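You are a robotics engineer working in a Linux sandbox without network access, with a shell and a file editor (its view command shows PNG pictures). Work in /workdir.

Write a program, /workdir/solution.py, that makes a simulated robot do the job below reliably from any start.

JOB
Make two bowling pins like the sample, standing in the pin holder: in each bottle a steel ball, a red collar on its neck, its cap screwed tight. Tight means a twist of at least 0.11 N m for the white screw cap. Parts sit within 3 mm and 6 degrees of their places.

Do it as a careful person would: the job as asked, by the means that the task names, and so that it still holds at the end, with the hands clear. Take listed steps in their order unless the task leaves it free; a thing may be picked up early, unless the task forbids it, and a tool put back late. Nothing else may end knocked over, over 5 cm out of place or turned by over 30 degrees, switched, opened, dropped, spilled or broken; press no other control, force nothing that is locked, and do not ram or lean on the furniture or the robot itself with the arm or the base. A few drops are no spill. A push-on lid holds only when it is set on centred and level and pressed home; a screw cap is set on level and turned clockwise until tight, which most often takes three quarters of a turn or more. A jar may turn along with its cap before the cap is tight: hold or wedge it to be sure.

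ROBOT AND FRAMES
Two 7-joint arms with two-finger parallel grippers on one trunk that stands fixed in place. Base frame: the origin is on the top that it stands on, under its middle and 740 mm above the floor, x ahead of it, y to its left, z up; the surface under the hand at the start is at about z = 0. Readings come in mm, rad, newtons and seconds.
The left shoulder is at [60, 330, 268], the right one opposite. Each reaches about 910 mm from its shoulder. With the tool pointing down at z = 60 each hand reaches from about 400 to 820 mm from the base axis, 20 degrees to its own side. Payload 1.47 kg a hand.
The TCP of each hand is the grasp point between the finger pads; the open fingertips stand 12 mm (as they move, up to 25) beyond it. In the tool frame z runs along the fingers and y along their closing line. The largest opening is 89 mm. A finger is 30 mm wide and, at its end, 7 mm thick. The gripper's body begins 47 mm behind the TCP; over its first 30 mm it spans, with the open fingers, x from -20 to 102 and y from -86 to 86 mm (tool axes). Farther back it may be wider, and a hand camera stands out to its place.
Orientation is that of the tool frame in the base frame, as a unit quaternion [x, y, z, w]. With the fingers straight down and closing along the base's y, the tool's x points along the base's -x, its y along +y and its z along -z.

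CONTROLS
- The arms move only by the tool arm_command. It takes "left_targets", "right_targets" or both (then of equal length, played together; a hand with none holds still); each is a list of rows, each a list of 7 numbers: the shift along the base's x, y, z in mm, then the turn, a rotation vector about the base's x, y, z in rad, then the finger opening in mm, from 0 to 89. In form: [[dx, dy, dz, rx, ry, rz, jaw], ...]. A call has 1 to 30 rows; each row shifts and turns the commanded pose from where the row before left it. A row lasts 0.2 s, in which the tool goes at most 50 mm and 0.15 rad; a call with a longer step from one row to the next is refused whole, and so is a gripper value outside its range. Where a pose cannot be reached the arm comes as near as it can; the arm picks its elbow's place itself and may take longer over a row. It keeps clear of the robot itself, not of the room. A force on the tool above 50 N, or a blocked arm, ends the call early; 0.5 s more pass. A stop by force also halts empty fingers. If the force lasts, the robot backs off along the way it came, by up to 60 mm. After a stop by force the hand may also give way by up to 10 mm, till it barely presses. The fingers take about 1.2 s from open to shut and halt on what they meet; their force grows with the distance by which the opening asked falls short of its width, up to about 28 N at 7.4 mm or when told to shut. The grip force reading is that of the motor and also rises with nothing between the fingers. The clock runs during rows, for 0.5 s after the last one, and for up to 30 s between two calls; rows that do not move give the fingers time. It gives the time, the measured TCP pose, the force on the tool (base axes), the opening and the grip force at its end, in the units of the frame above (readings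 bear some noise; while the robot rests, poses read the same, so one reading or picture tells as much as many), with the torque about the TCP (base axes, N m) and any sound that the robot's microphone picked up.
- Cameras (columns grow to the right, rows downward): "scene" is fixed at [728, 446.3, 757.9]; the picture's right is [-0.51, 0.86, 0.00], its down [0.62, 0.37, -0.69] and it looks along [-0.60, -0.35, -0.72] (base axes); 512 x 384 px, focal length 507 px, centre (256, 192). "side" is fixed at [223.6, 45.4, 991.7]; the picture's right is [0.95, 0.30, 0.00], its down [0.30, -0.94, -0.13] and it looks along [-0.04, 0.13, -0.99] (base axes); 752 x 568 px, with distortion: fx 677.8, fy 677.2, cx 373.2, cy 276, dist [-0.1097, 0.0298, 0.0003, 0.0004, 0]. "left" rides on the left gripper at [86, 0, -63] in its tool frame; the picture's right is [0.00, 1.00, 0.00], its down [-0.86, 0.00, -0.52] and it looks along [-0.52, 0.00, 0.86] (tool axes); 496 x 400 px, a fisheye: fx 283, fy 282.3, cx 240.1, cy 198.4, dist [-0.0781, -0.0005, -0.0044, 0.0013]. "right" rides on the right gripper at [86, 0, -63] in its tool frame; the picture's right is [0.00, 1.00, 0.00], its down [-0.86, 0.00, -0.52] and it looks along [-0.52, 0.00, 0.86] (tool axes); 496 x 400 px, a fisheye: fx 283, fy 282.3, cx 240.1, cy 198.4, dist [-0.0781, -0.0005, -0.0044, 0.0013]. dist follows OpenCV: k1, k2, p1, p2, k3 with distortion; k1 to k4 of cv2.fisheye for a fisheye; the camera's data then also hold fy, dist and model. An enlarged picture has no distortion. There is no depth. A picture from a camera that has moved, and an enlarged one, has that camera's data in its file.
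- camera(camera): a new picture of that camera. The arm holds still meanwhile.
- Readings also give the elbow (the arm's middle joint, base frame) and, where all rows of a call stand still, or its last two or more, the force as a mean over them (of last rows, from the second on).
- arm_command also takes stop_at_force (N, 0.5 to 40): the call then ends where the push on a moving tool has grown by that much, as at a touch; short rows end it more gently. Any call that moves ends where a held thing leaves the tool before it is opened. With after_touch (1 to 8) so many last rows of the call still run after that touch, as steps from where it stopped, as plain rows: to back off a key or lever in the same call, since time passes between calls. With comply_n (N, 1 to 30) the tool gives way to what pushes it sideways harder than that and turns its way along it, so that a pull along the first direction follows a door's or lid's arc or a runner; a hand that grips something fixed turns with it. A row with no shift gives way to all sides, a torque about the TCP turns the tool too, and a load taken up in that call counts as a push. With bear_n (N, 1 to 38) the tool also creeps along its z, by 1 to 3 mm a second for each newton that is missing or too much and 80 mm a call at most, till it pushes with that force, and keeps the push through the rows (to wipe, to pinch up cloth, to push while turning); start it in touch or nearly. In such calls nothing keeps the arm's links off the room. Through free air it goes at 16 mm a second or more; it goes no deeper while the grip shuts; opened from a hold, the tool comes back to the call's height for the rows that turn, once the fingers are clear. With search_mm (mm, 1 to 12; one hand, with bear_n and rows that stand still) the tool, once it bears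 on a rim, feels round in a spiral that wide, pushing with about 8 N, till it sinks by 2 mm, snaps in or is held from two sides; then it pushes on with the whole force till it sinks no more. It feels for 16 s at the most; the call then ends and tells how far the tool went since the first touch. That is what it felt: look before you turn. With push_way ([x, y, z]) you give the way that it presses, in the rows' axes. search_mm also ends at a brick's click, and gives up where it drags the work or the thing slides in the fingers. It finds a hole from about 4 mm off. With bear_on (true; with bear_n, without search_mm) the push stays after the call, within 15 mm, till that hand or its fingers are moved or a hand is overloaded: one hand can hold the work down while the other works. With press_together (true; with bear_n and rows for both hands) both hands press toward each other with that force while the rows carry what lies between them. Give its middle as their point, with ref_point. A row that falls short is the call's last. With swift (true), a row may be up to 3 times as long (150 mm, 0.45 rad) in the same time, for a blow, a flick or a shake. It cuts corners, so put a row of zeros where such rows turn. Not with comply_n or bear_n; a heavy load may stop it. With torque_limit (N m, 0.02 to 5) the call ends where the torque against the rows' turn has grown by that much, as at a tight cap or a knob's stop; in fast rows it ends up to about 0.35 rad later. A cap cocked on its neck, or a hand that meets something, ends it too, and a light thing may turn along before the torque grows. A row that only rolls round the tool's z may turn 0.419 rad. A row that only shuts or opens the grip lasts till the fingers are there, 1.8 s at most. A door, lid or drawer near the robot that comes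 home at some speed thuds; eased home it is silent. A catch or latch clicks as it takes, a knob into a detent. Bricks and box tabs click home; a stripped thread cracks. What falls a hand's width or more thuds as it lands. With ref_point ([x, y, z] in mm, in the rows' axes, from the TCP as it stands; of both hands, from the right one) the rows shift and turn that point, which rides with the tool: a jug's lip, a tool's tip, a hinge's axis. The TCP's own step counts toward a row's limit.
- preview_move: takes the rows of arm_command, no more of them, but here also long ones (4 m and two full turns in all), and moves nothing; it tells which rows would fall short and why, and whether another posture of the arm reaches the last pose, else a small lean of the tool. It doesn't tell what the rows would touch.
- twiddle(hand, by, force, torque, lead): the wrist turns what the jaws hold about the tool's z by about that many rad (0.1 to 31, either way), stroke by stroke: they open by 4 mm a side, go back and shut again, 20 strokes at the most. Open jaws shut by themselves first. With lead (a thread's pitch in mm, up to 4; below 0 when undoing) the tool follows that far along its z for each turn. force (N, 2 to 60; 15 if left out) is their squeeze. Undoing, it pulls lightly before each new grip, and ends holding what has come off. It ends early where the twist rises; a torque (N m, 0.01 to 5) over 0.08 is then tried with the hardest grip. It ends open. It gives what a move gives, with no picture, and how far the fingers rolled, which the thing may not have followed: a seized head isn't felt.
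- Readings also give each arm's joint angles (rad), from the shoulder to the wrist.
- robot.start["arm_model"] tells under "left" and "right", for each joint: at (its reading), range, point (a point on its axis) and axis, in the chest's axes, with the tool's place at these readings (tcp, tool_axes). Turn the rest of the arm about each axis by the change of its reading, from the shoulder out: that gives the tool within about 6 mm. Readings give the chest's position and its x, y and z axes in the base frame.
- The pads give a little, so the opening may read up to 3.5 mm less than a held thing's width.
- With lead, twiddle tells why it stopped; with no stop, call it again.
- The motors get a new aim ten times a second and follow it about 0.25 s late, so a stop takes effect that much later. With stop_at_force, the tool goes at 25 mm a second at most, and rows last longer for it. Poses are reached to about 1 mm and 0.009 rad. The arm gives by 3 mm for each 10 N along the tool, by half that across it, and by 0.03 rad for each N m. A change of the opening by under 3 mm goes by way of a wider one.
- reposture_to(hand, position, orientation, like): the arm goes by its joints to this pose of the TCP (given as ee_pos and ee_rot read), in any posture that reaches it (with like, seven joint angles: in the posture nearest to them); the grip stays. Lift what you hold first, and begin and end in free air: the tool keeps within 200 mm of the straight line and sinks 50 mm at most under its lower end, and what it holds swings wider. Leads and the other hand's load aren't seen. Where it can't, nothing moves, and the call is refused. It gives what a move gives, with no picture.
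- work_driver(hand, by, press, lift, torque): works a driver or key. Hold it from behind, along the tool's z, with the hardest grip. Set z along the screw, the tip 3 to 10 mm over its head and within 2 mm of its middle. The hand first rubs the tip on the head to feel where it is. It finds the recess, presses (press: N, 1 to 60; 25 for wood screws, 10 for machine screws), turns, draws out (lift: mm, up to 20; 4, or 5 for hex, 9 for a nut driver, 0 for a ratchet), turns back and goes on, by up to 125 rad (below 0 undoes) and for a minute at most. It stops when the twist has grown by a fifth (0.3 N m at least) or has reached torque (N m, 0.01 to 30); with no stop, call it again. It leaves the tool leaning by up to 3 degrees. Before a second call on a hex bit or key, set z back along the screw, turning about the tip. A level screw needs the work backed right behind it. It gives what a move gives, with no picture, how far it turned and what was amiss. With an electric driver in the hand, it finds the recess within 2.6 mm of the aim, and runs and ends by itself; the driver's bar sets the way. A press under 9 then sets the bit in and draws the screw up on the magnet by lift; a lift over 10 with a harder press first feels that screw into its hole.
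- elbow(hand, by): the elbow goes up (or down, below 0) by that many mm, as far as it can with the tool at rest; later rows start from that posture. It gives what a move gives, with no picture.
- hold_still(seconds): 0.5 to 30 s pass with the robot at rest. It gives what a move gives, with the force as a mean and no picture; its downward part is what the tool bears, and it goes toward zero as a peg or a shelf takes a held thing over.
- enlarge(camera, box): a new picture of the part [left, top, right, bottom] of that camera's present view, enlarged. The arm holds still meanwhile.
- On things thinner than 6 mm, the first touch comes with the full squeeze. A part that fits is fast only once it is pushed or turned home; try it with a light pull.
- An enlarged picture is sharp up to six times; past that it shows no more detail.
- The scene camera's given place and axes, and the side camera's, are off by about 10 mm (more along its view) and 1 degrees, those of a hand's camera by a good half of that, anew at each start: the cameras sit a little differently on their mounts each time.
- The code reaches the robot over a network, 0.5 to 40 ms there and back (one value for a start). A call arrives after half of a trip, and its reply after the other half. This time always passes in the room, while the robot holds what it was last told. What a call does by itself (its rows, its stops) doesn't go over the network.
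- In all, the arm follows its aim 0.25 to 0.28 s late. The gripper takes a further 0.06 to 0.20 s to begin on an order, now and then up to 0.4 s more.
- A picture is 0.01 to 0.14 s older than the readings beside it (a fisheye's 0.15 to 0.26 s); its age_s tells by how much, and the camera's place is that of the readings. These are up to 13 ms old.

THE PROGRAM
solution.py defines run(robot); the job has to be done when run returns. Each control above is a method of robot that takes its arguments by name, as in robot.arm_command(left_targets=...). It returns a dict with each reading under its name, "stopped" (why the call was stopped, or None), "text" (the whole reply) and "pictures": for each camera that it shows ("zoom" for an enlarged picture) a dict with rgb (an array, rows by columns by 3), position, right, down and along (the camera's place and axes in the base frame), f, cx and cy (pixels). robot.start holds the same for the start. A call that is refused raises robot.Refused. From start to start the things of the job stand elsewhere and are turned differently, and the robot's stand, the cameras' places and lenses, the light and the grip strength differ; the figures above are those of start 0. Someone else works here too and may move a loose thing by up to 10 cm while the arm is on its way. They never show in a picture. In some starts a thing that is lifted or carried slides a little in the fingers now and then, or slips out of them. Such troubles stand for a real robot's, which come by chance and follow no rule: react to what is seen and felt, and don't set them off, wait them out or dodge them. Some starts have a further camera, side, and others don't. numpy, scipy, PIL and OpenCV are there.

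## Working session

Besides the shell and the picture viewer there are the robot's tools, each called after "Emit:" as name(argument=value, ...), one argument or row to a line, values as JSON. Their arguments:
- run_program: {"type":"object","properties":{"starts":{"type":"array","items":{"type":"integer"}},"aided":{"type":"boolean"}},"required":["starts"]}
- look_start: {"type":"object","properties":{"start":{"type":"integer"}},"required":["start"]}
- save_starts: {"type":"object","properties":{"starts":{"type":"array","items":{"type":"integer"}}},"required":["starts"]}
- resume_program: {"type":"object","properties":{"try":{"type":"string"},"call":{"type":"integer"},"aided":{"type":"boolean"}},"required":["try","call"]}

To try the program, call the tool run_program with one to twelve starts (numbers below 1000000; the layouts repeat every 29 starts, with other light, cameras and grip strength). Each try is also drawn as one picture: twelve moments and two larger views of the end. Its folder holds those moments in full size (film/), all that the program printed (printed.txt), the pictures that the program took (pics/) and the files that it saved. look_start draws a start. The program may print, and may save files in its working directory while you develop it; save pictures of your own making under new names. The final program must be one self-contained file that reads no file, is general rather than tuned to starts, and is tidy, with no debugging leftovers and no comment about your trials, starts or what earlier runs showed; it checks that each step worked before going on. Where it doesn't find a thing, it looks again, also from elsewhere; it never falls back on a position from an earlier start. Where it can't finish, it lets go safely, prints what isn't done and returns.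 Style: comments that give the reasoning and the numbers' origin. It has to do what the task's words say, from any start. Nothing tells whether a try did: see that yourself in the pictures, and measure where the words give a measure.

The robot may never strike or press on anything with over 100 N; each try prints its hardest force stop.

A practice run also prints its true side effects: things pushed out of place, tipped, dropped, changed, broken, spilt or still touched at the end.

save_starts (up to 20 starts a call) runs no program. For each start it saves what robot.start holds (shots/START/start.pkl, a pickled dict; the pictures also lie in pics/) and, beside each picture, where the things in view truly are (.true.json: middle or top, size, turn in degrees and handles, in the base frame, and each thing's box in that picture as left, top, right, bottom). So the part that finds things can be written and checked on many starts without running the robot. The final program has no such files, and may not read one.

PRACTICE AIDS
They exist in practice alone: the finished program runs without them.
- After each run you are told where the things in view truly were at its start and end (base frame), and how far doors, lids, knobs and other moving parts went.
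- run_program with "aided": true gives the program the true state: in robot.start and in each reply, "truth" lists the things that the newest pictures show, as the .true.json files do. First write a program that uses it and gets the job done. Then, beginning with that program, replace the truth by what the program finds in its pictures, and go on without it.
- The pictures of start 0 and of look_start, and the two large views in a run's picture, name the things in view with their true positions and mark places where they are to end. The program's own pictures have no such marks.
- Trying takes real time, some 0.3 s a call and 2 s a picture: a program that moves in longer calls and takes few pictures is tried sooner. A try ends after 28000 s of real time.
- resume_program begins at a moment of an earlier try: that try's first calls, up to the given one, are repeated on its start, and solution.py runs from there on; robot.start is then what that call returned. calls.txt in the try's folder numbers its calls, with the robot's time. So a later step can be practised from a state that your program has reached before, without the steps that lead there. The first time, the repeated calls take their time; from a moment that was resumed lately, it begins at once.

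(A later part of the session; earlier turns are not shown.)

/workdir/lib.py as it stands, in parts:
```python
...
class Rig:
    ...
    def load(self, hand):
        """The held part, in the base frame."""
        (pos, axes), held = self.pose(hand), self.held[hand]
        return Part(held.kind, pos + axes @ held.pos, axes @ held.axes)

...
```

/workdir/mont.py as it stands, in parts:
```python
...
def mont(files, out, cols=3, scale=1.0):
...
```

Emit:
run_program(
  starts=[232,233,234,235,236,237,238,239,240,241,242,243],
)

```text
start 232: the program ran to its end; ended at 566 s after 355 calls; force stops 0; side effects: none; picture: runs/053_start232/film.png
truly, at the start (base frame, mm): empty white bottle middle [165.0, 276.0, 56.0], turned 17.0 degrees; steel ball middle [282.0, 435.0, 8.0], turned 57.0 degrees; red collar middle [421.0, 133.0, 9.0], turned -120.0 degrees; empty white bottle middle [149.0, 149.0, 56.0], turned 64.0 degrees; steel ball middle [317.0, 404.0, 14.0], turned -59.0 degrees; red collar middle [400.0, 259.0, 11.0], turned 12.0 degrees; white screw cap middle [298.0, 42.0, 16.0], turned -175.0 degrees; white screw cap middle [348.0, -55.0, 16.0], turned -148.0 degrees; red t-shirt middle [348.0, 580.0, 22.0]; pin work board middle [310.0, 160.0, 73.0], turned 90.0 degrees; pin holder middle [270.0, 160.0, 15.0], turned 90.0 degrees; folded t-shirt middle [89.0, 550.0, 31.0], turned 91.0 degrees; folded t-shirt middle [90.0, 558.0, 10.0], turned 89.0 degrees; green long-sleeved shirt middle [319.0, -251.0, 26.0]
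truly, at the end (base frame, mm): empty white bottle middle [269.0, 206.0, 68.0], turned 8.0 degrees; steel ball middle [269.0, 206.0, 24.0], turned 51.0 degrees; red collar middle [272.0, 118.0, 101.0], turned -152.0 degrees; empty white bottle middle [272.0, 119.0, 68.0], turned 57.0 degrees; steel ball middle [272.0, 119.0, 24.0], turned -156.0 degrees; red collar middle [269.0, 206.0, 101.0], turned 16.0 degrees; white screw cap middle [269.0, 206.0, 118.0], turned 38.0 degrees; white screw cap middle [272.0, 119.0, 118.0], turned 53.0 degrees; red t-shirt middle [348.0, 580.0, 22.0]; green long-sleeved shirt middle [319.0, -251.0, 26.0]; folded t-shirt middle [89.0, 550.0, 31.0], turned 91.0 degrees; folded t-shirt middle [90.0, 558.0, 10.0], turned 89.0 degrees
Setback: the right hand did not get hold of the cap
Both pins are made.

start 233: the program ran to its end; ended at 513 s after 331 calls; force stops 0; side effects: none; picture: runs/053_start233/film.png
truly, at the start (base frame, mm): empty white bottle middle [167.0, 115.0, 56.0], turned -161.0 degrees; steel ball middle [390.0, 22.0, 14.0], turned -156.0 degrees; red collar middle [453.0, 99.0, 5.0], turned -51.0 degrees; empty white bottle middle [461.0, 233.0, 56.0], turned 149.0 degrees; steel ball middle [171.0, -7.0, 8.0], turned -75.0 degrees; red collar middle [359.0, 171.0, 11.0], turned -148.0 degrees; white screw cap middle [206.0, 297.0, 15.0], turned -84.0 degrees; white screw cap middle [408.0, 352.0, 16.0], turned -45.0 degrees; red t-shirt middle [348.0, 580.0, 22.0]; pin work board middle [310.0, 160.0, 73.0], turned 90.0 degrees; pin holder middle [270.0, 160.0, 15.0], turned 90.0 degrees; folded t-shirt middle [89.0, 550.0, 31.0], turned 91.0 degrees; green long-sleeved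 shirt middle [319.0, -251.0, 26.0]; folded t-shirt middle [89.0, 558.0, 10.0], turned 89.0 degrees
truly, at the end (base frame, mm): empty white bottle middle [271.0, 117.0, 68.0], turned -160.0 degrees; steel ball middle [268.0, 202.0, 24.0], turned 61.0 degrees; red collar middle [272.0, 117.0, 101.0], turned -51.0 degrees; empty white bottle middle [268.0, 202.0, 68.0], turned 175.0 degrees; steel ball middle [271.0, 117.0, 24.0], turned -128.0 degrees; red collar middle [268.0, 202.0, 101.0], turned -134.0 degrees; white screw cap middle [271.0, 117.0, 118.0], turned 164.0 degrees; white screw cap middle [268.0, 202.0, 118.0], turned 120.0 degrees; red t-shirt middle [348.0, 580.0, 22.0]; green long-sleeved shirt middle [319.0, -251.0, 26.0]; folded t-shirt middle [89.0, 550.0, 31.0], turned 91.0 degrees; folded t-shirt middle [89.0, 558.0, 10.0], turned 89.0 degrees
Both pins are made.

start 234: the program ran to its end; ended at 578 s after 362 calls; force stops 0; side effects: none; picture: runs/053_start234/film.png
truly, at the start (base frame, mm): empty white bottle middle [454.0, 65.0, 56.0], turned -126.0 degrees; steel ball middle [340.0, 349.0, 14.0], turned 63.0 degrees; red collar middle [454.0, 195.0, 5.0], turned 43.0 degrees; empty white bottle middle [479.0, 144.0, 19.0], turned 88.0 degrees; steel ball middle [271.0, 504.0, 8.0], turned -69.0 degrees; red collar middle [453.0, 315.0, 5.0], turned 167.0 degrees; white screw cap middle [168.0, -16.0, 10.0], turned 125.0 degrees; white screw cap middle [313.0, -28.0, 16.0], turned -54.0 degrees; pin work board middle [310.0, 160.0, 73.0], turned 90.0 degrees; pin holder middle [270.0, 160.0, 15.0], turned 90.0 degrees; red t-shirt middle [348.0, 580.0, 22.0]; folded t-shirt middle [89.0, 550.0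, 31.0], turned 91.0 degrees; green long-sleeved shirt middle [319.0, -251.0, 26.0]; folded t-shirt middle [90.0, 558.0, 10.0], turned 89.0 degrees
truly, at the end (base frame, mm): empty white bottle middle [271.0, 120.0, 68.0], turned -78.0 degrees; steel ball middle [271.0, 120.0, 24.0], turned -17.0 degrees; red collar middle [272.0, 120.0, 101.0], turned 77.0 degrees; empty white bottle middle [269.0, 207.0, 68.0], turned -61.0 degrees; steel ball middle [269.0, 207.0, 24.0], turned -102.0 degrees; red collar middle [270.0, 207.0, 101.0], turned 129.0 degrees; white screw cap middle [269.0, 207.0, 118.0], turned -23.0 degrees; white screw cap middle [271.0, 120.0, 118.0], turned 104.0 degrees; red t-shirt middle [348.0, 580.0, 22.0]; green long-sleeved shirt middle [319.0, -251.0, 26.0]; folded t-shirt middle [89.0, 550.0, 31.0], turned 91.0 degrees; folded t-shirt middle [90.0, 558.0, 10.0], turned 89.0 degrees
Setback: the left hand did not get hold of the collar
Both pins are made.

start 235: the program ran to its end; ended at 510 s after 335 calls; force stops 0; side effects: none; picture: runs/053_start235/film.png
truly, at the start (base frame, mm): empty white bottle middle [403.0, 145.0, 56.0], turned -33.0 degrees; steel ball middle [275.0, 322.0, 24.0], turned 157.0 degrees; red collar middle [265.0, 310.0, 11.0], turned 90.0 degrees; empty white bottle middle [416.0, 240.0, 56.0], turned -29.0 degrees; steel ball middle [319.0, 102.0, 14.0], turned 108.0 degrees; red collar middle [363.0, 328.0, 10.0], turned 77.0 degrees; white screw cap middle [325.0, 10.0, 16.0], turned -15.0 degrees; white screw cap middle [96.0, 141.0, 10.0], turned 164.0 degrees; red t-shirt middle [298.0, 530.0, 22.0]; pin work board middle [260.0, 110.0, 73.0], turned 90.0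 degrees; pin holder middle [220.0, 110.0, 15.0], turned 90.0 degrees
truly, at the end (base frame, mm): empty white bottle middle [218.0, 68.0, 68.0], turned -50.0 degrees; steel ball middle [217.0, 154.0, 24.0], turned -173.0 degrees; red collar middle [217.0, 67.0, 101.0], turned 90.0 degrees; empty white bottle middle [217.0, 154.0, 68.0], turned -52.0 degrees; steel ball middle [218.0, 68.0, 24.0], turned 141.0 degrees; red collar middle [217.0, 155.0, 101.0], turned 99.0 degrees; white screw cap middle [218.0, 68.0, 118.0], turned 175.0 degrees; white screw cap middle [217.0, 154.0, 118.0], turned -42.0 degrees; red t-shirt middle [298.0, 530.0, 22.0]; green long-sleeved shirt middle [269.0, -301.0, 26.0]
Both pins are made.

start 236: the program ran to its end; ended at 511 s after 332 calls; force stops 0; side effects: none; picture: runs/053_start236/film.png
truly, at the start (base frame, mm): empty white bottle middle [457.0, 204.0, 56.0], turned 149.0 degrees; steel ball middle [201.0, 239.0, 8.0], turned 22.0 degrees; red collar middle [120.0, 233.0, 5.0], turned 141.0 degrees; empty white bottle middle [403.0, -5.0, 62.0], turned 33.0 degrees; steel ball middle [181.0, 121.0, 8.0], turned 163.0 degrees; red collar middle [390.0, 385.0, 11.0], turned 20.0 degrees; white screw cap middle [307.0, -56.0, 16.0], turned -141.0 degrees; white screw cap middle [282.0, 420.0, 13.0], turned -163.0 degrees; red t-shirt middle [348.0, 580.0, 22.0]; pin work board middle [310.0, 160.0, 73.0], turned 90.0 degrees; pin holder middle [270.0, 160.0, 15.0], turned 90.0 degrees; green long-sleeved shirt middle [319.0, -251.0, 26.0]
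truly, at the end (base frame, mm): empty white bottle middle [272.0, 205.0, 68.0], turned 177.0 degrees; steel ball middle [272.0, 205.0, 24.0], turned 57.0 degrees; red collar middle [269.0, 118.0, 101.0], turned 117.0 degrees; empty white bottle middle [269.0, 118.0, 68.0], turned 84.0 degrees; steel ball middle [269.0, 118.0, 24.0], turned 165.0 degrees; red collar middle [272.0, 204.0, 101.0], turned 0.0 degrees; white screw cap middle [269.0, 118.0, 118.0], turned 73.0 degrees; white screw cap middle [272.0, 205.0, 118.0], turned -4.0 degrees; red t-shirt middle [348.0, 580.0, 22.0]; green long-sleeved shirt middle [319.0, -251.0, 26.0]; folded t-shirt middle [89.0, 550.0, 31.0], turned 91.0 degrees; folded t-shirt middle [90.0, 558.0, 10.0], turned 89.0 degrees
Both pins are made.

start 237: the program ran to its end; ended at 513 s after 340 calls; force stops 0; side effects: none; picture: runs/053_start237/film.png
truly, at the start (base frame, mm): empty white bottle middle [115.0, -15.0, 56.0], turned 172.0 degrees; steel ball middle [426.0, 150.0, 8.0], turned 86.0 degrees; red collar middle [387.0, 196.0, 11.0], turned -71.0 degrees; empty white bottle middle [281.0, 38.0, 62.0], turned 103.0 degrees; steel ball middle [238.0, 388.0, 14.0], turned 85.0 degrees; red collar middle [143.0, 205.0, 5.0], turned 58.0 degrees; white screw cap middle [408.0, -45.0, 16.0], turned -158.0 degrees; white screw cap middle [452.0, 200.0, 10.0], turned 84.0 degrees; red t-shirt middle [348.0, 580.0, 22.0]; pin work board middle [310.0, 160.0, 73.0], turned 90.0 degrees; pin holder middle [270.0, 160.0, 15.0], turned 90.0 degrees; green long-sleeved shirt middle [319.0, -251.0, 26.0]
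truly, at the end (base frame, mm): empty white bottle middle [269.0, 115.0, 68.0], turned 163.0 degrees; steel ball middle [269.0, 115.0, 24.0], turned 117.0 degrees; red collar middle [269.0, 115.0, 101.0], turned -28.0 degrees; empty white bottle middle [268.0, 203.0, 68.0], turned 119.0 degrees; steel ball middle [268.0, 203.0, 24.0], turned 59.0 degrees; red collar middle [267.0, 202.0, 101.0], turned 47.0 degrees; white screw cap middle [269.0, 115.0, 118.0], turned 62.0 degrees; white screw cap middle [268.0, 203.0, 118.0], turned -57.0 degrees; red t-shirt middle [348.0, 580.0, 22.0]; green long-sleeved shirt middle [319.0, -251.0, 26.0]; folded t-shirt middle [89.0, 550.0, 31.0], turned 91.0 degrees; folded t-shirt middle [89.0, 558.0, 10.0], turned 89.0 degrees
Both pins are made.

start 238: the program ran to its end; ended at 505 s after 326 calls; force stops 0; side effects: none; picture: runs/053_start238/film.png
truly, at the start (base frame, mm): empty white bottle middle [252.0, -44.0, 62.0], turned 141.0 degrees; steel ball middle [296.0, 133.0, 14.0], turned 142.0 degrees; red collar middle [374.0, 256.0, 8.0], turned -143.0 degrees; empty white bottle middle [335.0, 38.0, 62.0], turned 155.0 degrees; steel ball middle [114.0, 13.0, 8.0], turned -159.0 degrees; red collar middle [87.0, 60.0, 5.0], turned 4.0 degrees; white screw cap middle [409.0, 155.0, 10.0], turned -32.0 degrees; white screw cap middle [303.0, 364.0, 15.0], turned -130.0 degrees; red t-shirt middle [298.0, 530.0, 22.0]; pin work board middle [260.0, 110.0, 73.0], turned 90.0 degrees; pin holder middle [220.0, 110.0, 15.0], turned 90.0 degrees; green long-sleeved shirt middle [269.0, -301.0, 26.0]
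truly, at the end (base frame, mm): empty white bottle middle [219.0, 69.0, 68.0], turned 142.0 degrees; steel ball middle [219.0, 155.0, 24.0], turned -165.0 degrees; red collar middle [219.0, 156.0, 101.0], turned -113.0 degrees; empty white bottle middle [219.0, 155.0, 68.0], turned -176.0 degrees; steel ball middle [219.0, 69.0, 24.0], turned -130.0 degrees; red collar middle [219.0, 69.0, 101.0], turned -10.0 degrees; white screw cap middle [219.0, 69.0, 118.0], turned 156.0 degrees; white screw cap middle [219.0, 155.0, 118.0], turned -178.0 degrees; red t-shirt middle [298.0, 530.0, 22.0]; green long-sleeved shirt middle [269.0, -301.0, 26.0]
Both pins are made.

start 239: the program ran to its end; ended at 508 s after 329 calls; force stops 0; side effects: none; picture: runs/053_start239/film.png
truly, at the start (base frame, mm): empty white bottle middle [105.0, 143.0, 56.0], turned 3.0 degrees; steel ball middle [192.0, 359.0, 8.0], turned 106.0 degrees; red collar middle [336.0, 398.0, 11.0], turned 154.0 degrees; empty white bottle middle [345.0, -36.0, 62.0], turned 102.0 degrees; steel ball middle [184.0, 210.0, 8.0], turned -168.0 degrees; red collar middle [403.0, 260.0, 11.0], turned -58.0 degrees; white screw cap middle [394.0, 387.0, 16.0], turned 4.0 degrees; white screw cap middle [448.0, -10.0, 10.0], turned -2.0 degrees; pin work board middle [310.0, 160.0, 73.0], turned 90.0 degrees; pin holder middle [270.0, 160.0, 15.0], turned 90.0 degrees; red t-shirt middle [348.0, 580.0, 22.0]; green long-sleeved shirt middle [319.0, -251.0, 26.0]; folded t-shirt middle [89.0, 550.0, 31.0], turned 91.0 degrees; folded t-shirt middle [90.0, 558.0, 10.0], turned 89.0 degrees
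truly, at the end (base frame, mm): empty white bottle middle [270.0, 201.0, 68.0], turned -30.0 degrees; steel ball middle [270.0, 201.0, 24.0], turned -102.0 degrees; red collar middle [269.0, 201.0, 101.0], turned 120.0 degrees; empty white bottle middle [269.0, 116.0, 68.0], turned 125.0 degrees; steel ball middle [269.0, 116.0, 24.0], turned -157.0 degrees; red collar middle [268.0, 115.0, 101.0], turned -62.0 degrees; white screw cap middle [270.0, 201.0, 118.0], turned 135.0 degrees; white screw cap middle [269.0, 116.0, 118.0], turned -172.0 degrees; red t-shirt middle [348.0, 580.0, 22.0]; green long-sleeved shirt middle [319.0, -251.0, 26.0]; folded t-shirt middle [89.0, 550.0, 31.0], turned 91.0 degrees; folded t-shirt middle [90.0, 558.0, 10.0], turned 89.0 degrees
Both pins are made.

start 240: the program ran to its end; ended at 523 s after 330 calls; force stops 0; side effects: none; picture: runs/053_start240/film.png
truly, at the start (base frame, mm): empty white bottle middle [471.0, 98.0, 19.0], turned 97.0 degrees; steel ball middle [147.0, 167.0, 8.0], turned -159.0 degrees; red collar middle [447.0, 133.0, 5.0], turned 109.0 degrees; empty white bottle middle [324.0, -22.0, 62.0], turned -174.0 degrees; steel ball middle [296.0, 378.0, 14.0], turned 177.0 degrees; red collar middle [400.0, 262.0, 11.0], turned 152.0 degrees; white screw cap middle [289.0, 429.0, 10.0], turned 113.0 degrees; white screw cap middle [132.0, 191.0, 10.0], turned -112.0 degrees; red t-shirt middle [348.0, 580.0, 22.0]; pin work board middle [310.0, 160.0, 73.0], turned 90.0 degrees; folded t-shirt middle [89.0, 550.0, 31.0], turned 91.0 degrees; pin holder middle [270.0, 160.0, 15.0], turned 90.0 degrees; folded t-shirt middle [89.0, 558.0, 10.0], turned 89.0 degrees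; green long-sleeved shirt middle [319.0, -251.0, 26.0]
truly, at the end (base frame, mm): empty white bottle middle [270.0, 202.0, 68.0], turned -53.0 degrees; steel ball middle [273.0, 116.0, 24.0], turned -46.0 degrees; red collar middle [274.0, 115.0, 101.0], turned 108.0 degrees; empty white bottle middle [273.0, 116.0, 68.0], turned -139.0 degrees; steel ball middle [270.0, 202.0, 24.0], turned 179.0 degrees; red collar middle [271.0, 202.0, 101.0], turned 158.0 degrees; white screw cap middle [270.0, 202.0, 118.0], turned -101.0 degrees; white screw cap middle [273.0, 116.0, 118.0], turned 40.0 degrees; red t-shirt middle [348.0, 580.0, 22.0]; green long-sleeved shirt middle [319.0, -251.0, 26.0]; folded t-shirt middle [89.0, 550.0, 31.0], turned 91.0 degrees; folded t-shirt middle [89.0, 558.0, 10.0], turned 89.0 degrees
Both pins are made.

start 241: the program ran to its end; ended at 509 s after 329 calls; force stops 0; side effects: none; picture: runs/053_start241/film.png
truly, at the start (base frame, mm): empty white bottle middle [417.0, 217.0, 56.0], turned 63.0 degrees; steel ball middle [126.0, 29.0, 8.0], turned -29.0 degrees; red collar middle [363.0, 137.0, 10.0], turned -146.0 degrees; empty white bottle middle [101.0, 173.0, 56.0], turned 66.0 degrees; steel ball middle [273.0, -39.0, 14.0], turned -163.0 degrees; red collar middle [355.0, 367.0, 11.0], turned 130.0 degrees; white screw cap middle [355.0, -49.0, 16.0], turned -5.0 degrees; white screw cap middle [283.0, 43.0, 16.0], turned 148.0 degrees; pin holder middle [220.0, 160.0, 15.0], turned 90.0 degrees; pin work board middle [260.0, 160.0, 73.0], turned 90.0 degrees; green long-sleeved shirt middle [269.0, -251.0, 26.0]
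truly, at the end (base frame, mm): empty white bottle middle [216.0, 206.0, 68.0], turned 95.0 degrees; steel ball middle [216.0, 206.0, 24.0], turned -7.0 degrees; red collar middle [218.0, 120.0, 101.0], turned -113.0 degrees; empty white bottle middle [218.0, 120.0, 68.0], turned 56.0 degrees; steel ball middle [218.0, 120.0, 24.0], turned 154.0 degrees; red collar middle [216.0, 206.0, 101.0], turned 79.0 degrees; white screw cap middle [218.0, 120.0, 118.0], turned -175.0 degrees; white screw cap middle [216.0, 206.0, 118.0], turned 6.0 degrees; red t-shirt middle [298.0, 580.0, 22.0]; green long-sleeved shirt middle [269.0, -251.0, 26.0]
Both pins are made.

start 242: the program ran to its end; ended at 594 s after 368 calls; force stops 0; side effects: none; picture: runs/053_start242/film.png
truly, at the start (base frame, mm): empty white bottle middle [363.0, 123.0, 62.0], turned -108.0 degrees; steel ball middle [287.0, 403.0, 14.0], turned -167.0 degrees; red collar middle [466.0, 296.0, 5.0], turned -169.0 degrees; empty white bottle middle [431.0, 53.0, 56.0], turned 81.0 degrees; steel ball middle [349.0, 284.0, 26.0], turned -65.0 degrees; red collar middle [139.0, 135.0, 5.0], turned -175.0 degrees; white screw cap middle [229.0, 371.0, 16.0], turned 18.0 degrees; white screw cap middle [414.0, 192.0, 15.0], turned 70.0 degrees; red t-shirt middle [348.0, 580.0, 22.0]; pin work board middle [310.0, 160.0, 73.0], turned 90.0 degrees; pin holder middle [270.0, 160.0, 15.0], turned 90.0 degrees; folded t-shirt middle [89.0, 550.0, 31.0], turned 91.0 degrees; folded t-shirt middle [89.0, 558.0, 10.0], turned 89.0 degrees; green long-sleeved shirt middle [319.0, -251.0, 26.0]
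truly, at the end (base frame, mm): empty white bottle middle [270.0, 204.0, 68.0], turned -78.0 degrees; steel ball middle [270.0, 204.0, 24.0], turned -109.0 degrees; red collar middle [270.0, 204.0, 101.0], turned 168.0 degrees; empty white bottle middle [272.0, 118.0, 68.0], turned 127.0 degrees; steel ball middle [272.0, 118.0, 24.0], turned 6.0 degrees; red collar middle [272.0, 117.0, 101.0], turned -175.0 degrees; white screw cap middle [270.0, 204.0, 118.0], turned 144.0 degrees; white screw cap middle [272.0, 118.0, 118.0], turned -134.0 degrees; red t-shirt middle [348.0, 580.0, 22.0]; green long-sleeved shirt middle [319.0, -251.0, 26.0]; folded t-shirt middle [89.0, 550.0, 31.0], turned 91.0 degrees; folded t-shirt middle [89.0, 558.0, 10.0], turned 89.0 degrees
Setback: the right hand did not get hold of the cap
Both pins are made.

start 243: the program ran to its end; ended at 553 s after 334 calls; force stops 0; side effects: none; picture: runs/053_start243/film.png
truly, at the start (base frame, mm): empty white bottle middle [297.0, 453.0, 62.0], turned -17.0 degrees; steel ball middle [152.0, 372.0, 8.0], turned 150.0 degrees; red collar middle [343.0, 231.0, 11.0], turned 118.0 degrees; empty white bottle middle [407.0, 147.0, 56.0], turned -24.0 degrees; steel ball middle [112.0, 215.0, 8.0], turned -26.0 degrees; red collar middle [386.0, 412.0, 5.0], turned 20.0 degrees; white screw cap middle [372.0, 56.0, 13.0], turned -56.0 degrees; white screw cap middle [421.0, 319.0, 10.0], turned -44.0 degrees; red t-shirt middle [298.0, 680.0, 22.0]; green long-sleeved shirt middle [269.0, -151.0, 26.0]; pin holder middle [220.0, 260.0, 15.0], turned 90.0 degrees; pin work board middle [260.0, 260.0, 73.0], turned 90.0 degrees
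truly, at the end (base frame, mm): empty white bottle middle [219.0, 309.0, 68.0], turned -86.0 degrees; steel ball middle [219.0, 309.0, 24.0], turned 112.0 degrees; red collar middle [221.0, 223.0, 101.0], turned 154.0 degrees; empty white bottle middle [220.0, 223.0, 68.0], turned 22.0 degrees; steel ball middle [220.0, 222.0, 24.0], turned -20.0 degrees; red collar middle [219.0, 310.0, 101.0], turned -35.0 degrees; white screw cap middle [220.0, 223.0, 118.0], turned 165.0 degrees; white screw cap middle [219.0, 309.0, 118.0], turned 61.0 degrees; red t-shirt middle [298.0, 680.0, 22.0]; green long-sleeved shirt middle [269.0, -151.0, 26.0]
Both pins are made.
```

```bash
cd /workdir; cp solution.py solution_053.py; rm -rf src_053; cp -r src src_053; ls runs/053_start232/pics | grep png | tr '\n' ' '; grep -n . runs/053_start232/calls.txt | sed -n 165,182p | cut -c1-200
```

```text
000_left.png 000_right.png 000_scene.png 000_side.png 003_right.png 006_right.png 008_right.png 011_right.png 013_right.png 017_left.png 020_left.png 022_left.png 026_left.png 028_left.png 033_right.png 043_zoom.png 054_zoom.png 058_right.png 069_zoom.png 080_zoom.png 085_left.png 086_zoom.png 097_zoom.png 110_zoom.png 114_left.png 115_zoom.png 125_zoom.png 138_zoom.png 141_left.png 153_zoom.png 167_zoom.png 172_right.png 182_zoom.png 195_zoom.png 199_right.png 209_zoom.png 221_zoom.png 226_right.png 236_right.png 238_right.png 240_right.png 242_right.png 244_right.png 248_left.png 250_left.png 252_left.png 254_left.png 256_left.png 262_right.png 273_zoom.png 284_zoom.png 289_zoom.png 297_zoom.png 340_zoom.png 344_zoom.png 356_zoom.png 398_zoom.png 165:165 239.1 s enlarge
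166:166 240.4 s arm_command
167:167 242.3 s reposture_to
168:168 242.6 s camera
169:169 242.7 s preview_move
170:170 243.8 s arm_command
171:171 247.0 s arm_command
172:172 248.0 s arm_command
173:173 248.9 s arm_command
174:174 250.3 s arm_command
175:175 251.8 s arm_command
176:176 253.2 s arm_command
177:177 254.5 s reposture_to
178:178 254.8 s enlarge
179:179 256.3 s arm_command
180:180 257.3 s arm_command
181:181 258.4 s arm_command
182:182 259.4 s arm_command
```

View /workdir/runs/053_start243/film.png

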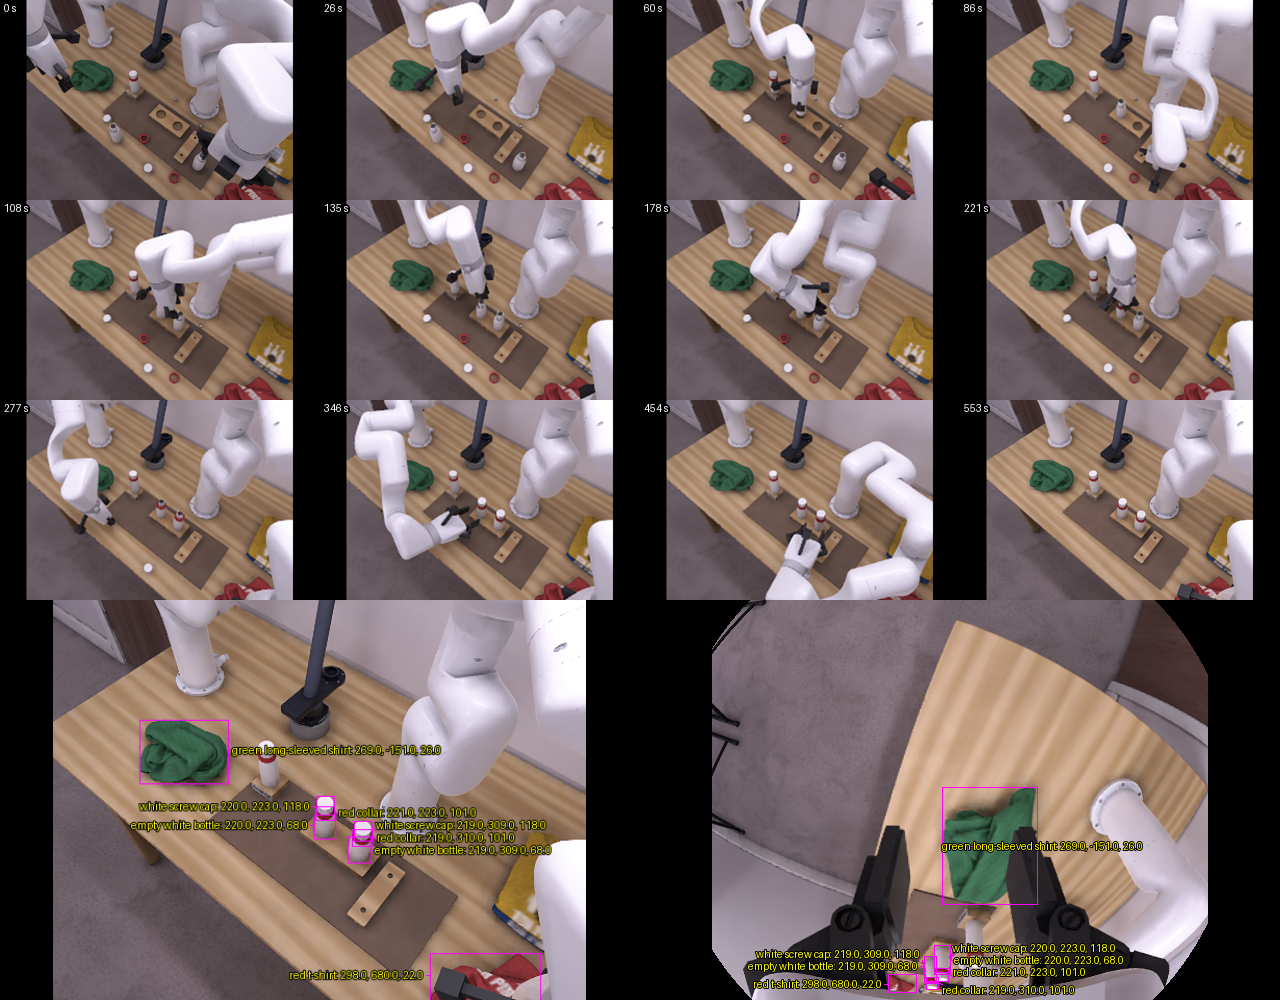

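```bash
cd /workdir; cat > t64.py <<'E'
import pickle, numpy as np,glob,sys
for d in sorted(glob.glob('runs/051_*'))[:10]:
    R=pickle.load(open(d+'/readings.pkl','rb')); H=[];B=None
    for r in R:
        for t in r['truth'] or []:
            if 'holder' in t['name']:
                x=(t['centre'][0],t['centre'][1],t['yaw'])
                if not H or H[-1][1]!=x: H.append((r['n'],x))
                last=t;ln=r['n']
        b=[t['centre'][:2] for t in r['truth'] or [] if 'bottle' in t['name']]
        if len(b)==2: B=b
    print(d,H,ln,B)
print(last); print([t for t in R[20]['truth'] if 'board' in t['name']])
E
python3 t64.py
```

```text
runs/051_start196 [(1, (270.0, 260.0, 90.0)), (206, (271.0, 260.0, 91.0)), (231, (271.0, 260.0, 90.0)), (258, (271.0, 260.0, 91.0)), (308, (270.0, 259.0, 91.0))] 348 [[269.0, 302.0], [271.0, 216.0]]
runs/051_start202 [(1, (220.0, 310.0, 90.0)), (203, (221.0, 310.0, 91.0)), (254, (220.0, 310.0, 90.0)), (256, (221.0, 310.0, 91.0)), (258, (221.0, 311.0, 91.0))] 345 [[220.0, 353.0], [223.0, 269.0]]
runs/051_start207 [(1, (270.0, 160.0, 90.0)), (177, (269.0, 161.0, 90.0)), (211, (270.0, 161.0, 90.0))] 412 [[270.0, 204.0], [271.0, 118.0]]
runs/051_start209 [(1, (220.0, 110.0, 90.0)), (224, (220.0, 111.0, 90.0)), (234, (219.0, 111.0, 89.0)), (278, (219.0, 112.0, 89.0))] 324 [[220.0, 69.0], [220.0, 156.0]]
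runs/051_start212 [(1, (220.0, 160.0, 90.0)), (187, (220.0, 161.0, 90.0)), (285, (220.0, 162.0, 90.0)), (311, (220.0, 162.0, 89.0))] 330 [[221.0, 205.0], [220.0, 119.0]]
runs/051_start214 [(1, (220.0, 260.0, 90.0)), (194, (221.0, 261.0, 90.0)), (242, (220.0, 262.0, 90.0)), (244, (221.0, 262.0, 91.0)), (248, (220.0, 262.0, 90.0)), (256, (221.0, 262.0, 91.0)), (292, (220.0, 264.0, 91.0))] 334 [[220.0, 308.0], [221.0, 221.0]]
runs/051_start215 [(1, (220.0, 310.0, 90.0)), (266, (220.0, 309.0, 90.0))] 385 [[219.0, 267.0], [221.0, 352.0]]
runs/051_start218 [(1, (220.0, 110.0, 90.0)), (236, (220.0, 111.0, 90.0)), (311, (219.0, 111.0, 90.0))] 328 [[219.0, 69.0], [220.0, 155.0]]
runs/051_start219 [(1, (270.0, 210.0, 90.0)), (186, (271.0, 210.0, 91.0)), (212, (270.0, 210.0, 91.0)), (223, (271.0, 211.0, 91.0)), (226, (271.0, 212.0, 91.0)), (275, (271.0, 212.0, 92.0))] 321 [[273.0, 170.0], [269.0, 256.0]]
runs/051_start222 [(1, (220.0, 210.0, 90.0)), (189, (221.0, 210.0, 91.0)), (213, (222.0, 210.0, 90.0)), (242, (222.0, 211.0, 90.0)), (290, (221.0, 212.0, 91.0)), (292, (222.0, 212.0, 91.0)), (295, (221.0, 213.0, 91.0)), (297, (222.0, 213.0, 91.0)), (309, (221.0, 213.0, 91.0)), (310, (222.0, 213.0, 91.0)), (313, (221.0, 213.0, 91.0)), (316, (222.0, 213.0, 91.0)), (317, (221.0, 213.0, 91.0))] 328 [[222.0, 171.0], [222.0, 257.0]]
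{'name': 'pin holder', 'centre': [221.0, 213.0, 15.0], 'size': [160.0, 70.0, 18.0], 'yaw': 91.0, 'tilt': 0, 'foot_top_z': [6.0, 24.0]}
[{'name': 'pin work board', 'centre': [260.0, 210.0, 73.0], 'size': [500.0, 200.0, 145.0], 'yaw': 90.0, 'tilt': 0, 'foot_top_z': [0.0, 145.0]}]
```

View /workdir/start0/pics/000_scene.png

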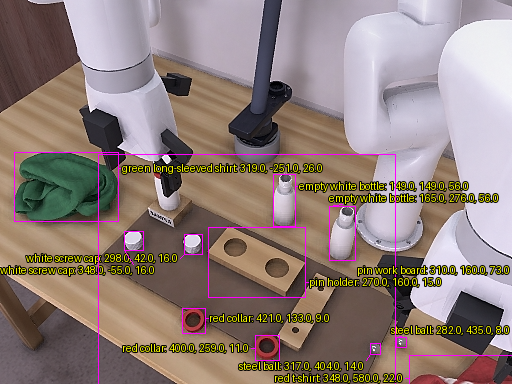

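```bash
cd /workdir; cat > t65.py <<'E'
# close looks of an unaided run: where the tool points at the table
import glob,json,sys,numpy as np,cv2,mont,os
ims=[]
for run in sys.argv[1:]:
    F=sorted(f for f in glob.glob(f'runs/{run}/pics/*.png') if not os.path.basename(f).startswith('000'))
    wide=['zoom' not in f for f in F]
    for i in range(11,len(F)-10):
        if all(wide[i:i+11]) and not wide[i-1]:
            j=i
            while wide[j]: j+=1
            for f in (F[i],F[j-1]):
                c=json.load(open(f[:-4]+'.json')); z=np.array(c['along'])*.86-np.array(c['down'])*.52; x=-np.array(c['along'])*.52-np.array(c['down'])*.86
                p=np.array(c['position'])-86*x+63*z; p=p+z*(12-p[2])/z[2]
                print(run,os.path.basename(f),p.round()); ims.append(cv2.resize(cv2.imread(f),None,fx=.6,fy=.6))
mont.mont(ims,'v/m.png',4)
E
python3 t65.py 053_start232 053_start234 053_start242
```

```text
053_start232 226_right.png [299.  43.  12.]
053_start232 262_right.png [247.  36.  12.]
053_start234 182_left.png [449. 314.  12.]
053_start234 219_left.png [469. 390.  12.]
053_start242 236_right.png [229. 376.  12.]
053_start242 270_left.png [322. 346.  12.]
```

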